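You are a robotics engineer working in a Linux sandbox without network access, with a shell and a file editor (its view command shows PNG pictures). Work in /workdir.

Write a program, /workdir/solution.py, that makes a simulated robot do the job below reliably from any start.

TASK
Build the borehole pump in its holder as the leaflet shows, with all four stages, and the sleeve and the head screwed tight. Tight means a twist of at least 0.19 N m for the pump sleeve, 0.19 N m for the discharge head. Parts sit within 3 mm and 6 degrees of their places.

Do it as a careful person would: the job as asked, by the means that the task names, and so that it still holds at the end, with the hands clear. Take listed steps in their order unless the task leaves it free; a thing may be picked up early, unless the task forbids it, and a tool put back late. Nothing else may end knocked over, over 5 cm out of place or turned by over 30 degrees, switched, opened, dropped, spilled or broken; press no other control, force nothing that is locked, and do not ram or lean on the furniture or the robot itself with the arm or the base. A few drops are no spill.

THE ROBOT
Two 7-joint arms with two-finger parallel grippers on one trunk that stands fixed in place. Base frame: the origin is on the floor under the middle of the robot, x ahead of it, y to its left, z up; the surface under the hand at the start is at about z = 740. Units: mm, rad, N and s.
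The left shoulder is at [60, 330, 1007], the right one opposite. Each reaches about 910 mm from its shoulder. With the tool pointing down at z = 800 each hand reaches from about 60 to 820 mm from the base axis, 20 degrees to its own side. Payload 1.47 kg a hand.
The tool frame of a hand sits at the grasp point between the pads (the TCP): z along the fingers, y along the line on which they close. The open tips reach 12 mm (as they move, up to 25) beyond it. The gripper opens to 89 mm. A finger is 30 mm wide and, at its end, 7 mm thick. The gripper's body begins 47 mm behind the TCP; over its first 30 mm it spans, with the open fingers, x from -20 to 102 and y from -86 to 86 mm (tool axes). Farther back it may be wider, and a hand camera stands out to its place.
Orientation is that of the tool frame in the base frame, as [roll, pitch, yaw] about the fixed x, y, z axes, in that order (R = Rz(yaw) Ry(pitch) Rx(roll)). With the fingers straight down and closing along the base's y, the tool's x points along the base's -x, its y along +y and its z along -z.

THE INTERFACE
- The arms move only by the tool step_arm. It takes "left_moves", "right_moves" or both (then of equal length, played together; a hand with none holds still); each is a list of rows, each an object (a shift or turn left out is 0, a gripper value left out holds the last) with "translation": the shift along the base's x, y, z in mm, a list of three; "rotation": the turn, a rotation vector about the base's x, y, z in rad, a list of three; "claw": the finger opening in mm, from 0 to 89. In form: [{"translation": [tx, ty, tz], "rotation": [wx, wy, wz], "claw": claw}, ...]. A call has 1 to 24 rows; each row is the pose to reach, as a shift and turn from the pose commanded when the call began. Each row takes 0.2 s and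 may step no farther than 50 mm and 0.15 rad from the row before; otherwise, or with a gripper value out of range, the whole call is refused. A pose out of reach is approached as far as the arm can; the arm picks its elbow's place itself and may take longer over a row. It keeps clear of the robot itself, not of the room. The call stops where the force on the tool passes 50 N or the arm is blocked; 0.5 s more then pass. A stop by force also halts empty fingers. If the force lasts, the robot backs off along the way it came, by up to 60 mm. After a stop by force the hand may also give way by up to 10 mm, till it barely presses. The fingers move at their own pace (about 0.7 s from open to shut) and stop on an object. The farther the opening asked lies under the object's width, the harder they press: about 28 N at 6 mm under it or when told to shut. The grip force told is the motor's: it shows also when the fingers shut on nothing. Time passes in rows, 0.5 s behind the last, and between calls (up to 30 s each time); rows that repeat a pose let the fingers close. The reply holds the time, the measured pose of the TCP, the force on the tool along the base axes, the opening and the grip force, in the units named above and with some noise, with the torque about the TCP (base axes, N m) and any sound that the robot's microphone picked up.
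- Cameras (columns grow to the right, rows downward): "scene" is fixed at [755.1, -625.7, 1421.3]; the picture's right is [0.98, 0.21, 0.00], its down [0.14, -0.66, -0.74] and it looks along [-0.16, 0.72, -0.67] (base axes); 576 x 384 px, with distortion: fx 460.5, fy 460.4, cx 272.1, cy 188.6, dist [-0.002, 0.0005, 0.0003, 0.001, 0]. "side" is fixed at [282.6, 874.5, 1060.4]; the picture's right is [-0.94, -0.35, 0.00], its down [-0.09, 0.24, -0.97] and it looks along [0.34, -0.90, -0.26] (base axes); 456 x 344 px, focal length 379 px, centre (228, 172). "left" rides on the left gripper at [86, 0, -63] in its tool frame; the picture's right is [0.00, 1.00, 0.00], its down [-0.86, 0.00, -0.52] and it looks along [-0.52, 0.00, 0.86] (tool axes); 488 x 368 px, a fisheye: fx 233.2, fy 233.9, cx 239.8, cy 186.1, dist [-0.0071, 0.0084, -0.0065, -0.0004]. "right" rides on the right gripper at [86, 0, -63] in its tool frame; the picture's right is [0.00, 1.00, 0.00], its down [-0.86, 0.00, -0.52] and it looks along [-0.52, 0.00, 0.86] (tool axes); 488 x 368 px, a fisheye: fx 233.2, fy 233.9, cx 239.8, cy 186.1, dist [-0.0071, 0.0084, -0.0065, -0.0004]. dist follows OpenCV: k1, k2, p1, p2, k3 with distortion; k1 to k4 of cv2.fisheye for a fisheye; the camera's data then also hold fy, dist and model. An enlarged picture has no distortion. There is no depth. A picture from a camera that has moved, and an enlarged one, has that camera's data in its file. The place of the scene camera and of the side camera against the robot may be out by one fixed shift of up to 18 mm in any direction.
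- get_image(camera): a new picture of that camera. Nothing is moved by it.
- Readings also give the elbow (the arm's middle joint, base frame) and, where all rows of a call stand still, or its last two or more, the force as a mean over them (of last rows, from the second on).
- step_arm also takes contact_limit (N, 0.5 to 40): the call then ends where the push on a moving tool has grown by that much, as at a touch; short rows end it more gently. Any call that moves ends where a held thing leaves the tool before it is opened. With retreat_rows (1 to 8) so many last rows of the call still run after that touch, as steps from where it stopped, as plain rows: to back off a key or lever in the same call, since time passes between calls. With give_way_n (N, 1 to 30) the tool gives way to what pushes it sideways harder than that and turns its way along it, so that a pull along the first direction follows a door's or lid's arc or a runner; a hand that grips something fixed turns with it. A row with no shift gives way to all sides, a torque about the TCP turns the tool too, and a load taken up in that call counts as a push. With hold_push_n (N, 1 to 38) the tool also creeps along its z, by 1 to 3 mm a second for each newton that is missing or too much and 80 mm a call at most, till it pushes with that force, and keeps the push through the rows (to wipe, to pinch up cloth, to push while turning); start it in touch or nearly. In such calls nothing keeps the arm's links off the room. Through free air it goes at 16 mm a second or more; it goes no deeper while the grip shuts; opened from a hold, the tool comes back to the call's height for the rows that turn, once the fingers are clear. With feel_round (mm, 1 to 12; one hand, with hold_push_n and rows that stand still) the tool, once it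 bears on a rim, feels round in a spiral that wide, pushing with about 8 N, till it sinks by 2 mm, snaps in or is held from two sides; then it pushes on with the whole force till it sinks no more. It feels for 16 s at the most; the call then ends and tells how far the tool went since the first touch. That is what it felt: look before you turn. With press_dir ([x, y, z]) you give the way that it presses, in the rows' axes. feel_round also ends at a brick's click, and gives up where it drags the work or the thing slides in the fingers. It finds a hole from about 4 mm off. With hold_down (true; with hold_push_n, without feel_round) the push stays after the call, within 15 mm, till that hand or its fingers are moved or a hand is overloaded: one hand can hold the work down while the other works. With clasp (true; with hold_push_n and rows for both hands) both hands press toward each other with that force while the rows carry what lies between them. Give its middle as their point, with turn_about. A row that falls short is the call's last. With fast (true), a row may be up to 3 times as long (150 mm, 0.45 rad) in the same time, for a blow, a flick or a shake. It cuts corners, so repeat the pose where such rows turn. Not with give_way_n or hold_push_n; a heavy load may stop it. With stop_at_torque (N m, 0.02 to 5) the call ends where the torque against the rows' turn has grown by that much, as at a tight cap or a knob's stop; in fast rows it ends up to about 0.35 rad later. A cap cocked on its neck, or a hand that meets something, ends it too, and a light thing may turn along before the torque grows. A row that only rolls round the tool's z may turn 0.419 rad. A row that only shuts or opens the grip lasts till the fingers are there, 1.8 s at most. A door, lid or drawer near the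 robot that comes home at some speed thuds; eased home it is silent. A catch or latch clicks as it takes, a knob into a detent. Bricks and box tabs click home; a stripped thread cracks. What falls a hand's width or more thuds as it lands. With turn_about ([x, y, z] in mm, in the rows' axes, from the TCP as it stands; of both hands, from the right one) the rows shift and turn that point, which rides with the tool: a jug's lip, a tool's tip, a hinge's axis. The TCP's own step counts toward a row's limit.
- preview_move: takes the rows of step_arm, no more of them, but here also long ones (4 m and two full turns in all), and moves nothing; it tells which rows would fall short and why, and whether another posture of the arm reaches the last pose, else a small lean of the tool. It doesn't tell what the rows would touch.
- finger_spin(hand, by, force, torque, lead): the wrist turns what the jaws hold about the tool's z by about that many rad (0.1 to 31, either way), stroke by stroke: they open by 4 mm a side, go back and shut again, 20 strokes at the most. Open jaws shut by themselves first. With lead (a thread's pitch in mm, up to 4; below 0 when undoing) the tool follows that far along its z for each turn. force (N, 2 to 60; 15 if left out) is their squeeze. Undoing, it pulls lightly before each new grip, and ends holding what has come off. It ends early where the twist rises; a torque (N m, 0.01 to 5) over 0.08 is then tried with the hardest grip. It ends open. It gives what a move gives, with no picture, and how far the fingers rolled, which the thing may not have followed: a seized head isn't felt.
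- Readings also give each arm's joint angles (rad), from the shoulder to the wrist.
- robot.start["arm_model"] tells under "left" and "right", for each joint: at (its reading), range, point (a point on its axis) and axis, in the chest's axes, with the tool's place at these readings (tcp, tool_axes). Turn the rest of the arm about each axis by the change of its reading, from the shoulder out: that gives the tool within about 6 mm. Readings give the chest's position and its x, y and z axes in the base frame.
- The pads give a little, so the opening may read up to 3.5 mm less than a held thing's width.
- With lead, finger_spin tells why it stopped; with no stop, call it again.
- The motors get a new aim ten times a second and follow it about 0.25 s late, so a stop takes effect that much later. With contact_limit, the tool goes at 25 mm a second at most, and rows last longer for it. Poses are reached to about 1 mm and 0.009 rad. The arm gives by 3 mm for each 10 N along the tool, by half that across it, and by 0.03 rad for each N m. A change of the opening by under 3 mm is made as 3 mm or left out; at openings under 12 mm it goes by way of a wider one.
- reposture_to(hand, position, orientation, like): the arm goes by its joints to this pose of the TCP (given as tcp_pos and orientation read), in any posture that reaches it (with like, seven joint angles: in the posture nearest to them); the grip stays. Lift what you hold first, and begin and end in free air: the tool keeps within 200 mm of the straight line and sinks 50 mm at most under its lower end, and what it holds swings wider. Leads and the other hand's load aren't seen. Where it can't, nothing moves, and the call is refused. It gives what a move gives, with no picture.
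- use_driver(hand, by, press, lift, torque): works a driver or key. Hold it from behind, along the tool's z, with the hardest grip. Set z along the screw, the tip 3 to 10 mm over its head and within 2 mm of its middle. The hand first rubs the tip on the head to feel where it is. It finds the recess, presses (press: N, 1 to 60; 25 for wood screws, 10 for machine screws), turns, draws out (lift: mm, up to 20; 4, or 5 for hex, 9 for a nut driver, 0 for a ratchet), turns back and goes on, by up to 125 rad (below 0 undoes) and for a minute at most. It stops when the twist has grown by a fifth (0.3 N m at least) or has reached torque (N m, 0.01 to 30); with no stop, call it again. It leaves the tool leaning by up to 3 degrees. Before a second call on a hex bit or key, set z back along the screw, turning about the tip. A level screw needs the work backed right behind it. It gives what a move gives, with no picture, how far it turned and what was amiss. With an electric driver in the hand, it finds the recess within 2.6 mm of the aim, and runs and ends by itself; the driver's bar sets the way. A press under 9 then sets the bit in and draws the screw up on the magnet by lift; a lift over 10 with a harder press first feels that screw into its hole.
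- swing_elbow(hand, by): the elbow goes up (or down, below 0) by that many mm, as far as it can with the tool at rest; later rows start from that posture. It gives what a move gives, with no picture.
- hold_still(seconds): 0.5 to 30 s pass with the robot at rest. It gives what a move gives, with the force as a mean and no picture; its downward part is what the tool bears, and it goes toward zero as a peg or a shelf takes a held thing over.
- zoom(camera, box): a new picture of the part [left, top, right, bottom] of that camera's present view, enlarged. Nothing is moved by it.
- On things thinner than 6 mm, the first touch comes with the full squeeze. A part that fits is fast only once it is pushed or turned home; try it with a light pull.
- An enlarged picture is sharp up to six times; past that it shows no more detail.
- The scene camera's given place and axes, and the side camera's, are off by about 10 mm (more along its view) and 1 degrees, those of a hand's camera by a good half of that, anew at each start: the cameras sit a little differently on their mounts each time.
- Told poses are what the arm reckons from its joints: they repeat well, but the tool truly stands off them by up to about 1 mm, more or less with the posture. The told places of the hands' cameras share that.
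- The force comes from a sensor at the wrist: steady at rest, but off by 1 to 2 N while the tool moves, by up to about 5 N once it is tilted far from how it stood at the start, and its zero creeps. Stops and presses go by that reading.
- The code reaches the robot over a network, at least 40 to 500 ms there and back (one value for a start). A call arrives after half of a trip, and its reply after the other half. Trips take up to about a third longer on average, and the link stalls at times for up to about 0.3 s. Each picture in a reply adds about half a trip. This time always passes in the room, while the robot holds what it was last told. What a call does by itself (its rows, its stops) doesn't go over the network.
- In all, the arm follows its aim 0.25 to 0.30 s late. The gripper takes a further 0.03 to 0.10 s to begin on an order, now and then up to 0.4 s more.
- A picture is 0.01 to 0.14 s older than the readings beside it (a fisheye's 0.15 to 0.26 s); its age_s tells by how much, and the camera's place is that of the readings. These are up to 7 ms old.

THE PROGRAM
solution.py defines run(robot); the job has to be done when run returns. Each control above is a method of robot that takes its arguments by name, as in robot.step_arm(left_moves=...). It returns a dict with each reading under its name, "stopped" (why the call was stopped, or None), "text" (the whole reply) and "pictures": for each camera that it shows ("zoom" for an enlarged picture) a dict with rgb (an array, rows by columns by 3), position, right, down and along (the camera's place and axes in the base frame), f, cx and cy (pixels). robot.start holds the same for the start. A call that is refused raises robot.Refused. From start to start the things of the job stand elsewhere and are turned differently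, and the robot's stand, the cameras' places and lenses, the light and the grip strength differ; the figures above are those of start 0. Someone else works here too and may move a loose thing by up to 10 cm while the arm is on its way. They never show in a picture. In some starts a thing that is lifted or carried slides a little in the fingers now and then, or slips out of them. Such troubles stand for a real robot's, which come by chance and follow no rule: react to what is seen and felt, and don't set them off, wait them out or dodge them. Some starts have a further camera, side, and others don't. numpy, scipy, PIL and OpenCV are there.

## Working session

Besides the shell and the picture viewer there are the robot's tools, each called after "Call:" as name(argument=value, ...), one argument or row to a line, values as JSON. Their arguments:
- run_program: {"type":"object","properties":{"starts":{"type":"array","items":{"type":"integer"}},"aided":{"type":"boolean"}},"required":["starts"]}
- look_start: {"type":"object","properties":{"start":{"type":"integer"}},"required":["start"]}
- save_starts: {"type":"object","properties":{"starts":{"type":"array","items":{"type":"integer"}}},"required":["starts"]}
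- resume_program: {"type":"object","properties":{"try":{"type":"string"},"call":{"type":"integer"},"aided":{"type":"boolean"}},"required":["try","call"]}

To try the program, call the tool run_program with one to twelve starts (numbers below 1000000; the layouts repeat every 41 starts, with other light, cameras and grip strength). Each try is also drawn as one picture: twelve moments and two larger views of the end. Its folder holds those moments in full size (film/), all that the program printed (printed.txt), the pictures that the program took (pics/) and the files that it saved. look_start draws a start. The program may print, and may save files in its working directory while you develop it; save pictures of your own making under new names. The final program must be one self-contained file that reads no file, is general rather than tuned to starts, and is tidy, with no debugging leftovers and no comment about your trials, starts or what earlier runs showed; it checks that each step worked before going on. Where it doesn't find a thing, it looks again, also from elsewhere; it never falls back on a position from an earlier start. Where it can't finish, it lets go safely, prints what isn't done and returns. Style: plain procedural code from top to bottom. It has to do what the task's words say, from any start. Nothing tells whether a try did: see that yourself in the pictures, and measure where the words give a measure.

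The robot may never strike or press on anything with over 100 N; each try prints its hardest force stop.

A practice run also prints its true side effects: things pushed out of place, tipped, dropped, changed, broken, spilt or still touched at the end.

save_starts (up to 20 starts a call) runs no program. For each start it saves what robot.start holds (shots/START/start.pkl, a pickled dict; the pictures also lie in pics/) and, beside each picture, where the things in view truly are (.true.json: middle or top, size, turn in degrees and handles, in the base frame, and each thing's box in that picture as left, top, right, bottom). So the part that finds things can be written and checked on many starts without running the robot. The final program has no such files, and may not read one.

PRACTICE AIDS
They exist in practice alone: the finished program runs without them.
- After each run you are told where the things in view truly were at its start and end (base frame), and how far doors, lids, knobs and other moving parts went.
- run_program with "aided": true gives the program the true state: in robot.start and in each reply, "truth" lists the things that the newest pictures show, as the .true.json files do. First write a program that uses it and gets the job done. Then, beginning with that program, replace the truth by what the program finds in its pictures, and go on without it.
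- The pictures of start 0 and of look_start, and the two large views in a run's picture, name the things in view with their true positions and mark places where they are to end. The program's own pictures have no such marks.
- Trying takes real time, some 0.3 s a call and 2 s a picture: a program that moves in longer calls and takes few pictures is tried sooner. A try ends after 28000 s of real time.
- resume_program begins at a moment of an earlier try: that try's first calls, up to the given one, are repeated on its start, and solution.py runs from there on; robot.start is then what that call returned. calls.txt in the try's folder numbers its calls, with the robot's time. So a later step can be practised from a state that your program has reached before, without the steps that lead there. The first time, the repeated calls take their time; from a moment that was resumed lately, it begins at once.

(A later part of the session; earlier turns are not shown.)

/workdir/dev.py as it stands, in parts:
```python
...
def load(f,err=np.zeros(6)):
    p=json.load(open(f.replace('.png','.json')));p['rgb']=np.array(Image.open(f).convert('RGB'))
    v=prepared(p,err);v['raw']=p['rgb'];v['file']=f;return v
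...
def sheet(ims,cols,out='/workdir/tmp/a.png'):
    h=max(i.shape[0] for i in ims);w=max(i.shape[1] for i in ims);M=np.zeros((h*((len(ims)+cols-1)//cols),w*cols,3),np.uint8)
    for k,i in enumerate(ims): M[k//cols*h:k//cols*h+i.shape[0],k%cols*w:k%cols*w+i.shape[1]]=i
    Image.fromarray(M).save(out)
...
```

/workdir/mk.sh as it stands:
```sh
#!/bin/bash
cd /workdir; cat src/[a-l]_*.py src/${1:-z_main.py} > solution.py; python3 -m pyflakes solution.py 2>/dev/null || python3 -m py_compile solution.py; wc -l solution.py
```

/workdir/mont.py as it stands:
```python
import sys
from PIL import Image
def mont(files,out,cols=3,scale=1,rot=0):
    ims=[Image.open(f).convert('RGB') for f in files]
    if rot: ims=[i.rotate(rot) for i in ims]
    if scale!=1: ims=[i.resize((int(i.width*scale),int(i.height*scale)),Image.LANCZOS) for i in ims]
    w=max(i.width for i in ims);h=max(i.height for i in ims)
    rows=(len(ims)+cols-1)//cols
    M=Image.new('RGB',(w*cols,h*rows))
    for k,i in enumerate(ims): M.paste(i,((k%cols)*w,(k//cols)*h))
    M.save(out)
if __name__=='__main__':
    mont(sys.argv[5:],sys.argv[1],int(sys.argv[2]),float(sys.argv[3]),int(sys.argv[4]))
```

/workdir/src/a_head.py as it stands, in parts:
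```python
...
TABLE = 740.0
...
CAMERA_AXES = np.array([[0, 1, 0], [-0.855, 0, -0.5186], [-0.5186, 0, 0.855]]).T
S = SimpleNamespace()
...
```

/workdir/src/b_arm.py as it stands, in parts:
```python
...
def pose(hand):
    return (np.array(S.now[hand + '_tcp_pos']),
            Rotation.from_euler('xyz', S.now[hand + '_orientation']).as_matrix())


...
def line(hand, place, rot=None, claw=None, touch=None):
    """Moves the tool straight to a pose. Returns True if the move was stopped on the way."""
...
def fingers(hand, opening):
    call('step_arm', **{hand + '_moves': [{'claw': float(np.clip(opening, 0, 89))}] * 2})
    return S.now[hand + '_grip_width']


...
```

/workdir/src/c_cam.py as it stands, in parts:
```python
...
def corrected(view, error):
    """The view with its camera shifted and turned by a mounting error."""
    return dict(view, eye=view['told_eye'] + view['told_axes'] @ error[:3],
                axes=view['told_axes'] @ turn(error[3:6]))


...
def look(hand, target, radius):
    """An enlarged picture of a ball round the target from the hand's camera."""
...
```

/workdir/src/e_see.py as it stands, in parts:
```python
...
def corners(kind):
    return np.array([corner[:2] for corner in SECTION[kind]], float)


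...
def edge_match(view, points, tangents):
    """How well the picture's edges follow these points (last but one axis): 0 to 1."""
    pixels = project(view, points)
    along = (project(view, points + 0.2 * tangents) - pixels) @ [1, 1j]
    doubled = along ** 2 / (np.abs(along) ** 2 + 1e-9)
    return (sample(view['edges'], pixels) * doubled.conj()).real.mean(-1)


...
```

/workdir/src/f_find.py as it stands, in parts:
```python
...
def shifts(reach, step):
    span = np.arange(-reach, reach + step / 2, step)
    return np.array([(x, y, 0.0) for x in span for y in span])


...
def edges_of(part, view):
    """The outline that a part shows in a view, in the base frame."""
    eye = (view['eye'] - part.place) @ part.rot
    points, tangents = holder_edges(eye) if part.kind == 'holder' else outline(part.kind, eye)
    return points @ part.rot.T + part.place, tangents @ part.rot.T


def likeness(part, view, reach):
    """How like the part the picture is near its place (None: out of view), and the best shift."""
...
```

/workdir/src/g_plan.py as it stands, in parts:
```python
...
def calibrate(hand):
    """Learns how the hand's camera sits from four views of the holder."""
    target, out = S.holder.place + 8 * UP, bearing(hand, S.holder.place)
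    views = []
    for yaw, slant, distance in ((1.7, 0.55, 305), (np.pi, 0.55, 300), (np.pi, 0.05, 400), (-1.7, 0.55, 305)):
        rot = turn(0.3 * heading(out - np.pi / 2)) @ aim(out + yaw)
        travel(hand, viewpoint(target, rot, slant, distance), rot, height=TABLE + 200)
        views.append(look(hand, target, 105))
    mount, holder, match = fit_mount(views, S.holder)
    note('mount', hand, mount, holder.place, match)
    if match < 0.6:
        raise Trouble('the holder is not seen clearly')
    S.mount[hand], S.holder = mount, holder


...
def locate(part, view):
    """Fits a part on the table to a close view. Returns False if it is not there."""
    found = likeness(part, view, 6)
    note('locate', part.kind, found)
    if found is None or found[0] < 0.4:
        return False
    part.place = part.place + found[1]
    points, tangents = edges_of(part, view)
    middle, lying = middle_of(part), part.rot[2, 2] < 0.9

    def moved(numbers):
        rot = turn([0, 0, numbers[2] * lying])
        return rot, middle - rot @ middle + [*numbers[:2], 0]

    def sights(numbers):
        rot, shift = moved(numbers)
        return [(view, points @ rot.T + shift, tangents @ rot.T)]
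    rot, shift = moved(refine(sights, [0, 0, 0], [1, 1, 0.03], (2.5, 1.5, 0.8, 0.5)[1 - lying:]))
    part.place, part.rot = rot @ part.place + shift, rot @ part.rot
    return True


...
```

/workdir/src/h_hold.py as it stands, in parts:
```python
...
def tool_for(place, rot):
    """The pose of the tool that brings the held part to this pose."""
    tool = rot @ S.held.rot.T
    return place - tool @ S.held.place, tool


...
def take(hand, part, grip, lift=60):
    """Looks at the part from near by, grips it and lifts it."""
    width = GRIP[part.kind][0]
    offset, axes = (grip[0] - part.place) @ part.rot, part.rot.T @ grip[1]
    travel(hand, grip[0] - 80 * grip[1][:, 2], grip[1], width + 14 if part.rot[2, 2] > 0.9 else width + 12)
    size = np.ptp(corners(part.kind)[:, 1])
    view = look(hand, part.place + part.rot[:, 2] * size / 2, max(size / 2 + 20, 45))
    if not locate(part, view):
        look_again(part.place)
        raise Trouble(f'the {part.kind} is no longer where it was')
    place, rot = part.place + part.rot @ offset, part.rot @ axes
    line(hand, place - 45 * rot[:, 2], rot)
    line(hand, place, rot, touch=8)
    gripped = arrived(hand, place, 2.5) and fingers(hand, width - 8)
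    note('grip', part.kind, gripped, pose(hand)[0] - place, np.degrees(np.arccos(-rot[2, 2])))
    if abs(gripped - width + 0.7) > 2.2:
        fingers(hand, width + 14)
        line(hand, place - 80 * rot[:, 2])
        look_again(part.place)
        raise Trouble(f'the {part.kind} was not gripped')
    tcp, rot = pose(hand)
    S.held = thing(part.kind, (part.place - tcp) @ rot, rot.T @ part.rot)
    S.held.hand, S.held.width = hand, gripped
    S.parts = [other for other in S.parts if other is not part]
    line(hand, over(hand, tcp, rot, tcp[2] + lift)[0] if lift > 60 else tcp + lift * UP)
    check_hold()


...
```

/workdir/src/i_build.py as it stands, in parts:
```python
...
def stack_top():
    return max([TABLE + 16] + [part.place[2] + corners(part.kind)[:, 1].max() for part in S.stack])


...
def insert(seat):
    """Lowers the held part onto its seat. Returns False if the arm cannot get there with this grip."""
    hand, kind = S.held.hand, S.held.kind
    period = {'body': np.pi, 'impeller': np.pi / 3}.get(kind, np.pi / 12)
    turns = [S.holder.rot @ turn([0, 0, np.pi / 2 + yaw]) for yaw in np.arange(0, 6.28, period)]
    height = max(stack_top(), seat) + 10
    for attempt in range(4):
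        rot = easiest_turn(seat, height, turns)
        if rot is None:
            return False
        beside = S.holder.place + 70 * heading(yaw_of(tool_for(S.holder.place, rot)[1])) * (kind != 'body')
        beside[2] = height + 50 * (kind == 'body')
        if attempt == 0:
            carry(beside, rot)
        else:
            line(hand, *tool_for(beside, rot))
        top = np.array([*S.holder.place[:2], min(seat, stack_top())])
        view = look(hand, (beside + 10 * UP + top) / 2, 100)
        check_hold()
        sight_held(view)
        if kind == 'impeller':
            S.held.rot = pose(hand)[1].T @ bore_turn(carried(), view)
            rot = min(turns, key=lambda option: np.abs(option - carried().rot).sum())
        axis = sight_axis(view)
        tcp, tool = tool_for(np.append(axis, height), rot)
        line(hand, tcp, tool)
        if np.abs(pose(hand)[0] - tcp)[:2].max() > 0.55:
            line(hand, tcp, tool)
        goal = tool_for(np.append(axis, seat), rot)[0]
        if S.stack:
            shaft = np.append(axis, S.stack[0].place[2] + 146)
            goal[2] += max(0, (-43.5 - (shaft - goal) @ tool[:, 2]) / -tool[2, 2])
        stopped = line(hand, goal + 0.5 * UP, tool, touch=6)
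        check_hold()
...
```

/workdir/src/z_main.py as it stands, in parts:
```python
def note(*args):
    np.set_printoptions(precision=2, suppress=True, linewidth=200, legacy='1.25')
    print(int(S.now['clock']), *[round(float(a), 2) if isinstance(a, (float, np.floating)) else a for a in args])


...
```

Call:
run_program(
  starts=[44,47],
)

```text
start 44: the program ran to its end; ended at 145 s after 81 calls; force stops 0; side effects: none; picture: runs/027_start44/film.png
truly, at the start (base frame, mm): inlet body middle [498.0, 360.0, 813.0], turned 167.0 degrees; inlet screen middle [643.0, 252.0, 752.0], turned 135.0 degrees; stage impeller middle [524.0, 251.0, 749.0], turned -144.0 degrees; stage diffuser middle [498.0, 92.0, 750.0], turned 159.0 degrees; stage impeller middle [576.0, 367.0, 749.0], turned -98.0 degrees; stage diffuser middle [711.0, -137.0, 750.0], turned 145.0 degrees; stage impeller middle [282.0, 317.0, 749.0], turned -149.0 degrees; stage diffuser middle [471.0, -207.0, 750.0], turned -16.0 degrees; stage impeller middle [416.0, 91.0, 749.0], turned 100.0 degrees; stage diffuser middle [534.0, -129.0, 750.0], turned 18.0 degrees; bearing spider middle [721.0, 344.0, 748.0], turned 87.0 degrees; flanged shaft bush middle [683.0, 542.0, 752.0], turned 142.0 degrees; valve seat middle [579.0, -238.0, 749.0], turned -95.0 degrees; valve poppet middle [530.0, -45.0, 754.0], turned -80.0 degrees; pump sleeve middle [656.0, 23.0, 769.0], turned -27.0 degrees; discharge head middle [774.0, -38.0, 762.0], turned 167.0 degrees
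truly, at the end (base frame, mm): inlet body middle [570.0, 130.0, 821.0], turned 90.0 degrees; inlet screen middle [643.0, 252.0, 752.0], turned 135.0 degrees; stage impeller middle [524.0, 251.0, 749.0], turned -144.0 degrees; stage diffuser middle [498.0, 92.0, 750.0], turned 159.0 degrees; stage impeller middle [576.0, 367.0, 749.0], turned -98.0 degrees; stage diffuser middle [711.0, -137.0, 750.0], turned 145.0 degrees; stage impeller middle [282.0, 317.0, 749.0], turned -149.0 degrees; stage diffuser middle [471.0, -207.0, 750.0], turned -16.0 degrees; stage impeller middle [416.0, 91.0, 749.0], turned 100.0 degrees; stage diffuser middle [534.0, -129.0, 750.0], turned 18.0 degrees; bearing spider middle [721.0, 344.0, 748.0], turned 87.0 degrees; flanged shaft bush middle [683.0, 542.0, 752.0], turned 142.0 degrees; valve seat middle [579.0, -238.0, 749.0], turned -95.0 degrees; valve poppet middle [530.0, -45.0, 754.0], turned -80.0 degrees; pump sleeve middle [656.0, 23.0, 769.0], turned -27.0 degrees; discharge head middle [774.0, -38.0, 762.0], turned 167.0 degrees
41 mount right [-1.38 -0.26  3.95 -0.01  0.01  0.  ] [570.84 128.62 740.  ] 0.85
58 mount left [ 3.05 -1.57  3.2   0.01  0.   -0.01] [570.37 129.9  740.  ] 0.84
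58 [('screen', 0.91), ('poppet', 0.91), ('impeller', 0.9), ('seat', 0.89), ('impeller', 0.88), ('diffuser', 0.82), ('diffuser', 0.81), ('impeller', 0.8), ('impeller', 0.8), ('diffuser', 0.78), ('diffuser', 0.77), ('head', 0.77), ('sleeve', 0.72), ('spider', 0.72), ('body', 0.72), ('bush', 0.88)]
74 locate body (0.6871127369940675, array([1., 0., 0.]))
74 yaw body 167.3 1.41 0.63
74 plan (0.0, 'left')
81 locate body (0.6035379763434292, array([0., 0., 0.]))
solution.py:848: RuntimeWarning: invalid value encountered in arccos
  note('grip', part.kind, gripped, pose(hand)[0] - place, np.degrees(np.arccos(-rot[2, 2])))
87 grip body 10.0 [0.17 0.08 0.09] nan
94 held body [ 0.52 -0.2  -0.    0.  ] [ 0.04 -0.12 -0.97  0.01] [0.76 0.81]
94 axis holder [0.19 1.06] 0.45
98 lower body False 0.8 [-0.48 -0.43  0.8 ] [-0.2, 0.1, -4.0]
103 seated body 1.0 0.8 0.8 0.51
103 plan (0.0, 'left')
110 locate screen (0.3079440870395677, array([0., 0., 0.]))
117 TROUBLE the screen is no longer where it was
117 plan (0.0, 'left')
124 locate screen (0.3343171581331237, array([0., 0., 0.]))
131 TROUBLE the screen is no longer where it was
131 plan (0.0, 'left')
137 locate screen (0.3260533711439256, array([0., 0., 0.]))
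144 TROUBLE the screen is no longer where it was

start 47: the program ran to its end; ended at 130 s after 87 calls; force stops 0; side effects: none; picture: runs/027_start47/film.png
truly, at the start (base frame, mm): inlet body middle [467.0, 274.0, 813.0], turned 158.0 degrees; inlet screen middle [419.0, 171.0, 752.0], turned 151.0 degrees; stage impeller middle [644.0, 352.0, 749.0], turned -152.0 degrees; stage diffuser middle [464.0, -137.0, 750.0], turned 63.0 degrees; stage impeller middle [520.0, 461.0, 749.0], turned -80.0 degrees; stage diffuser middle [500.0, -43.0, 750.0], turned 46.0 degrees; stage impeller middle [367.0, 82.0, 749.0], turned 163.0 degrees; stage diffuser middle [456.0, -247.0, 750.0], turned -143.0 degrees; stage impeller middle [652.0, 126.0, 749.0], turned 64.0 degrees; stage diffuser middle [542.0, -198.0, 750.0], turned -98.0 degrees; bearing spider middle [612.0, 249.0, 748.0], turned 117.0 degrees; flanged shaft bush middle [543.0, 286.0, 752.0], turned -10.0 degrees; valve seat middle [628.0, -272.0, 749.0], turned 91.0 degrees; valve poppet middle [405.0, -57.0, 754.0], turned -18.0 degrees; pump sleeve middle [663.0, 14.0, 769.0], turned 124.0 degrees; discharge head middle [791.0, -85.0, 762.0], turned 140.0 degrees
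truly, at the end (base frame, mm): inlet body middle [570.0, 80.0, 821.0], turned 90.0 degrees; inlet screen middle [419.0, 171.0, 752.0], turned 151.0 degrees; stage impeller middle [644.0, 352.0, 749.0], turned -152.0 degrees; stage diffuser middle [464.0, -137.0, 750.0], turned 63.0 degrees; stage impeller middle [520.0, 461.0, 749.0], turned -80.0 degrees; stage diffuser middle [500.0, -43.0, 750.0], turned 46.0 degrees; stage impeller middle [367.0, 82.0, 749.0], turned 163.0 degrees; stage diffuser middle [456.0, -247.0, 750.0], turned -143.0 degrees; stage impeller middle [652.0, 126.0, 749.0], turned 64.0 degrees; stage diffuser middle [542.0, -198.0, 750.0], turned -98.0 degrees; bearing spider middle [612.0, 249.0, 748.0], turned 117.0 degrees; flanged shaft bush middle [543.0, 286.0, 752.0], turned -10.0 degrees; valve seat middle [628.0, -272.0, 749.0], turned 91.0 degrees; valve poppet middle [405.0, -57.0, 754.0], turned -18.0 degrees; pump sleeve middle [663.0, 14.0, 769.0], turned 124.0 degrees; discharge head middle [791.0, -85.0, 762.0], turned 140.0 degrees
32 mount right [ 1.77  2.01  1.38 -0.01  0.    0.01] [570.34  78.01 740.  ] 0.85
45 mount left [ 3.13  1.58  1.84 -0.    0.01 -0.  ] [570.32  79.63 740.  ] 0.84
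45 [('impeller', 0.96), ('impeller', 0.9), ('seat', 0.89), ('impeller', 0.89), ('body', 0.84), ('poppet', 0.84), ('spider', 0.83), ('diffuser', 0.82), ('screen', 0.81), ('diffuser', 0.8), ('impeller', 0.8), ('diffuser', 0.79), ('diffuser', 0.78), ('head', 0.77), ('sleeve', 0.65), ('bush', 0.81)]
57 locate body (0.6283186118065602, array([ 2., -2.,  0.]))
57 yaw body 158.14 1.94 0.7
57 plan (0.0, 'left')
64 locate body (0.7109141887456878, array([-1.,  1.,  0.]))
69 grip body 10.1 [ 0.05 -0.33  0.69] 0.0
76 held body [ 0.62  1.32 -0.    0.  ] [-0.22  1.36 -0.7   0.02] [0.79 0.85]
76 axis holder [-0.81 -3.45] 0.49
79 lower body True 5.8 [ 0.76 -0.23  5.8 ] [0.4, 0.1, -3.9]
81 held body [ 1.31 -0.51  0.02  0.  ] [-1.53 -0.7  -1.18  0.05] [0.63 0.84]
81 axis holder [-0.01  0.25] 0.42
85 lower body False 1.26 [-0.05 -0.07  1.26] [0.5, 0.2, -2.4]
89 seated body 2.0 0.76 0.76 0.58
89 plan (0.0, 'right')
99 locate screen (0.3738308815516374, array([0., 0., 0.]))
106 TROUBLE the screen is no longer where it was
106 plan (0.0, 'right')
112 locate screen (0.36292558421018833, array([1., 0., 0.]))
118 TROUBLE the screen is no longer where it was
118 plan (0.0, 'right')
124 locate screen (0.3520628979825458, array([-1.,  0.,  0.]))
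130 TROUBLE the screen is no longer where it was
```

```bash
cd /workdir; ls runs/027_start47/pics/*zoom.png | sed -n '17,24p' | tr '\n' ' '; python3 mont.py tmp/a.png 4 1 0 $(ls runs/027_start47/pics/*zoom.png | sed -n '17,24p')
```

```text
runs/027_start47/pics/049_zoom.png runs/027_start47/pics/054_zoom.png runs/027_start47/pics/064_zoom.png runs/027_start47/pics/070_zoom.png runs/027_start47/pics/078_zoom.png runs/027_start47/pics/085_zoom.png runs/027_start47/pics/090_zoom.png runs/027_start47/pics/094_zoom.png 
```

View /workdir/tmp/a.png

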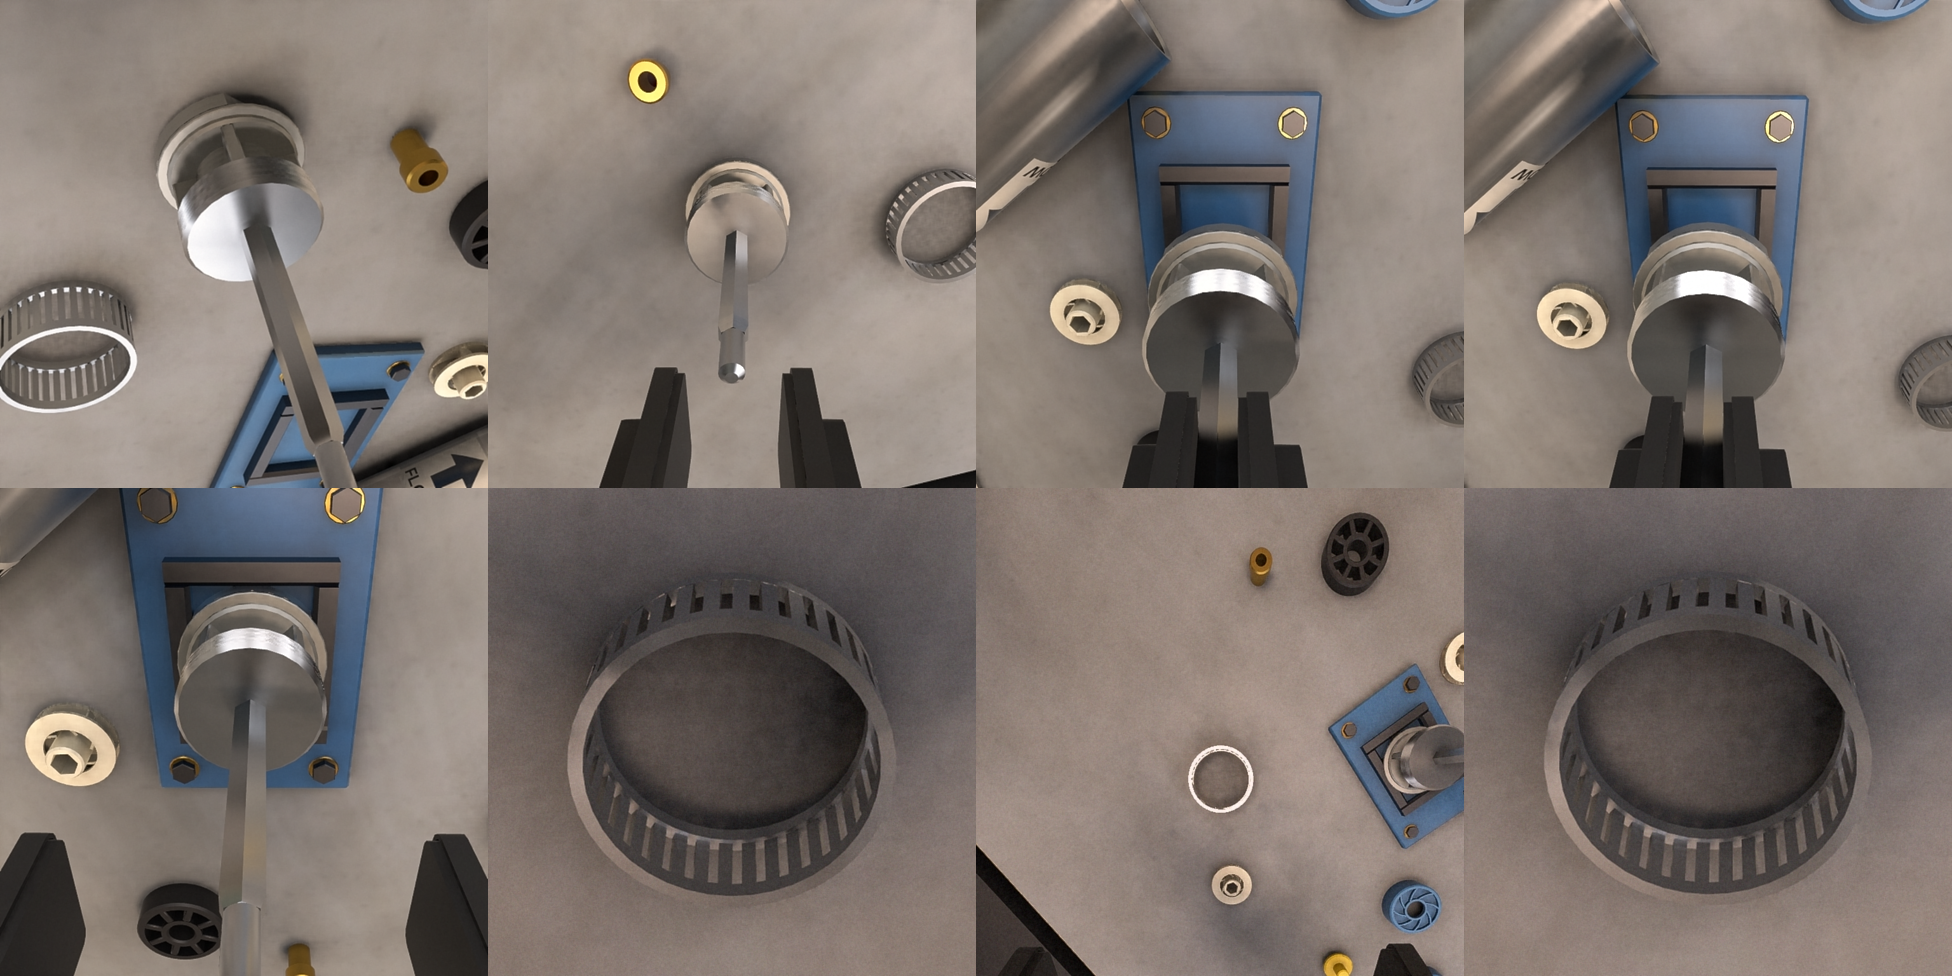

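```bash
cd /workdir; cat > t6.py <<'E'
from dev import *
ims=[]
for f,m,w in (('runs/027_start47/pics/054_zoom.png',[3.13,1.58,1.84,-0.002,0.005,-0.002],24),('runs/027_start47/pics/078_zoom.png',[3.13,1.58,1.84,-0.002,0.005,-0.002],70)):
    v=load(f,np.array(m));R=v['told_axes']@np.linalg.inv(CAMERA_AXES)
    print(json.load(open(f.replace('png','json'))))
    im=cv2.resize(v['raw'][300:,:],None,fx=4,fy=4,interpolation=cv2.INTER_CUBIC);ims.append(np.uint8(255*(im/255)**0.5))
sheet(ims,1)
E
python3 t6.py; python3 - <<'E'
import json
print(open('/workdir/start0/pics/000_left.json').read())
E
```

```text
{'position': [547.6, 241.1, 988.2], 'right': [-0.3737, -0.9276, 0.0027], 'down': [-0.7921, 0.3206, 0.5195], 'along': [-0.4828, 0.192, -0.8544], 'f': 444.9, 'cx': 259.7, 'cy': 308.6, 'age_s': 0.221}
{'position': [568.5, -14.1, 947.5], 'right': [-1.0, 0.0053, -0.0069], 'down': [0.0006, 0.831, 0.5563], 'along': [0.0087, 0.5563, -0.8309], 'f': 534.4, 'cx': 262.2, 'cy': 252.9, 'age_s': 0.197}
{"position": [390.3, 241.4, 1051.5], "right": [-0.0005, 1.0, 0.0012], "down": [0.8549, -0.0001, 0.5189], "along": [0.5189, 0.0013, -0.8549], "f": 233.2, "cx": 239.8, "cy": 186.1, "fy": 233.9, "dist": [-0.0071, 0.0084, -0.0065, -0.0004], "model": "fisheye", "age_s": 0.216}
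```

View /workdir/tmp/a.png

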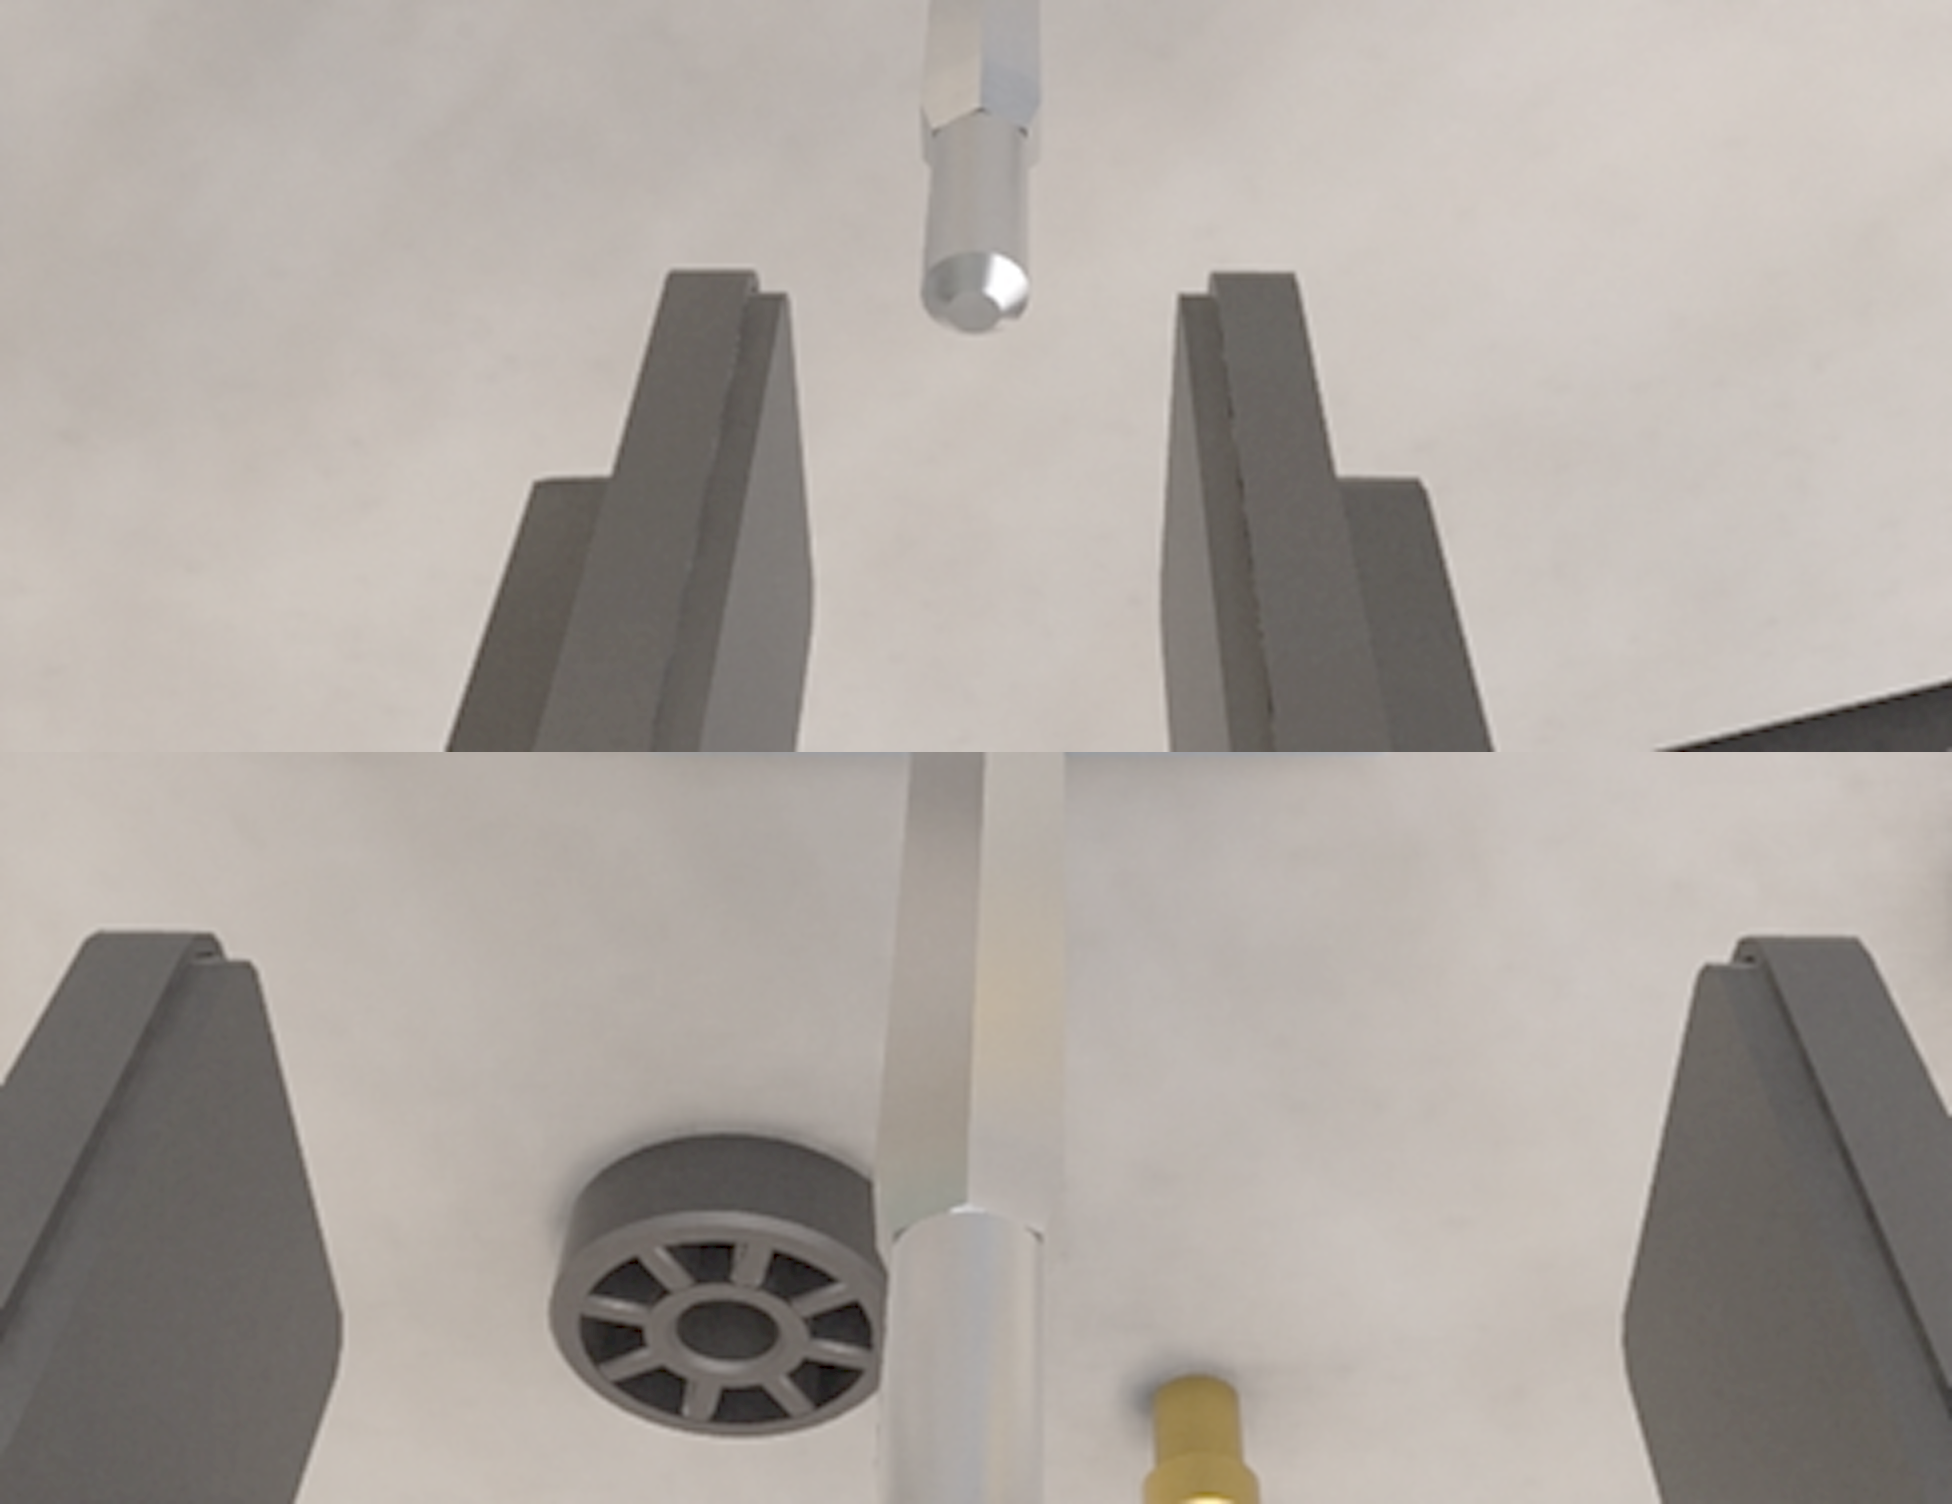

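```bash
cd /workdir; python3 - <<'E'
s=open('src/g_plan.py').read()
s=s.replace("""        views.append(look(hand, target, 105))
""","""        views.append(look(hand, target, 105))
        if distance == 400:
            note('fingers', hand, fingers(hand, 50), S.now[hand + '_tcp_pos'], S.now[hand + '_orientation'])
            tcp, rot = pose(hand)
            look(hand, tcp + 12 * rot[:, 2], 52)
            fingers(hand, 89)
""")
s=s.replace("""    found = likeness(part, view, 6)
    note('locate', part.kind, found)
    if found is None or found[0] < 0.4:
        return False
    part.place = part.place + found[1]
    points, tangents = edges_of(part, view)
""","""    points, tangents = edges_of(part, view)
    offsets = shifts(6, 0.6)
    matches = edge_match(view, points + offsets[:, None], tangents)
    note('locate', part.kind, matches.max(), offsets[matches.argmax()])
    if matches.max() < 0.35:
        return False
    part.place, points = part.place + offsets[matches.argmax()], points + offsets[matches.argmax()]
""")
open('src/g_plan.py','w').write(s)
s=open('src/h_hold.py').read()
s=s.replace("max(size / 2 + 20, 45))","max(size / 2 + 20, corners(part.kind)[:, 0].max() + 45))")
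s=s.replace("np.degrees(np.arccos(-rot[2, 2])))","np.degrees(np.arccos(min(1, -rot[2, 2]))))")
open('src/h_hold.py','w').write(s)
s=open('src/i_build.py').read()
s=s.replace("    height = max(stack_top(), seat) + 10\n","    height = max(stack_top(), TABLE + 154) + 10\n")
s=s.replace(""" * (kind != 'body')
        beside[2] = height + 50 * (kind == 'body')
""","""
        beside[2] = height
""")
s=s.replace("""        tcp, tool = tool_for(np.append(axis, height), rot)
""","""        tcp, tool = tool_for(np.append(axis, stack_top() + 10), rot)
        if kind == 'body':
            line(hand, *tool_for(np.append(axis, height), rot))
""")
open('src/i_build.py','w').write(s)
E
./mk.sh
```

```text
1078 solution.py
```

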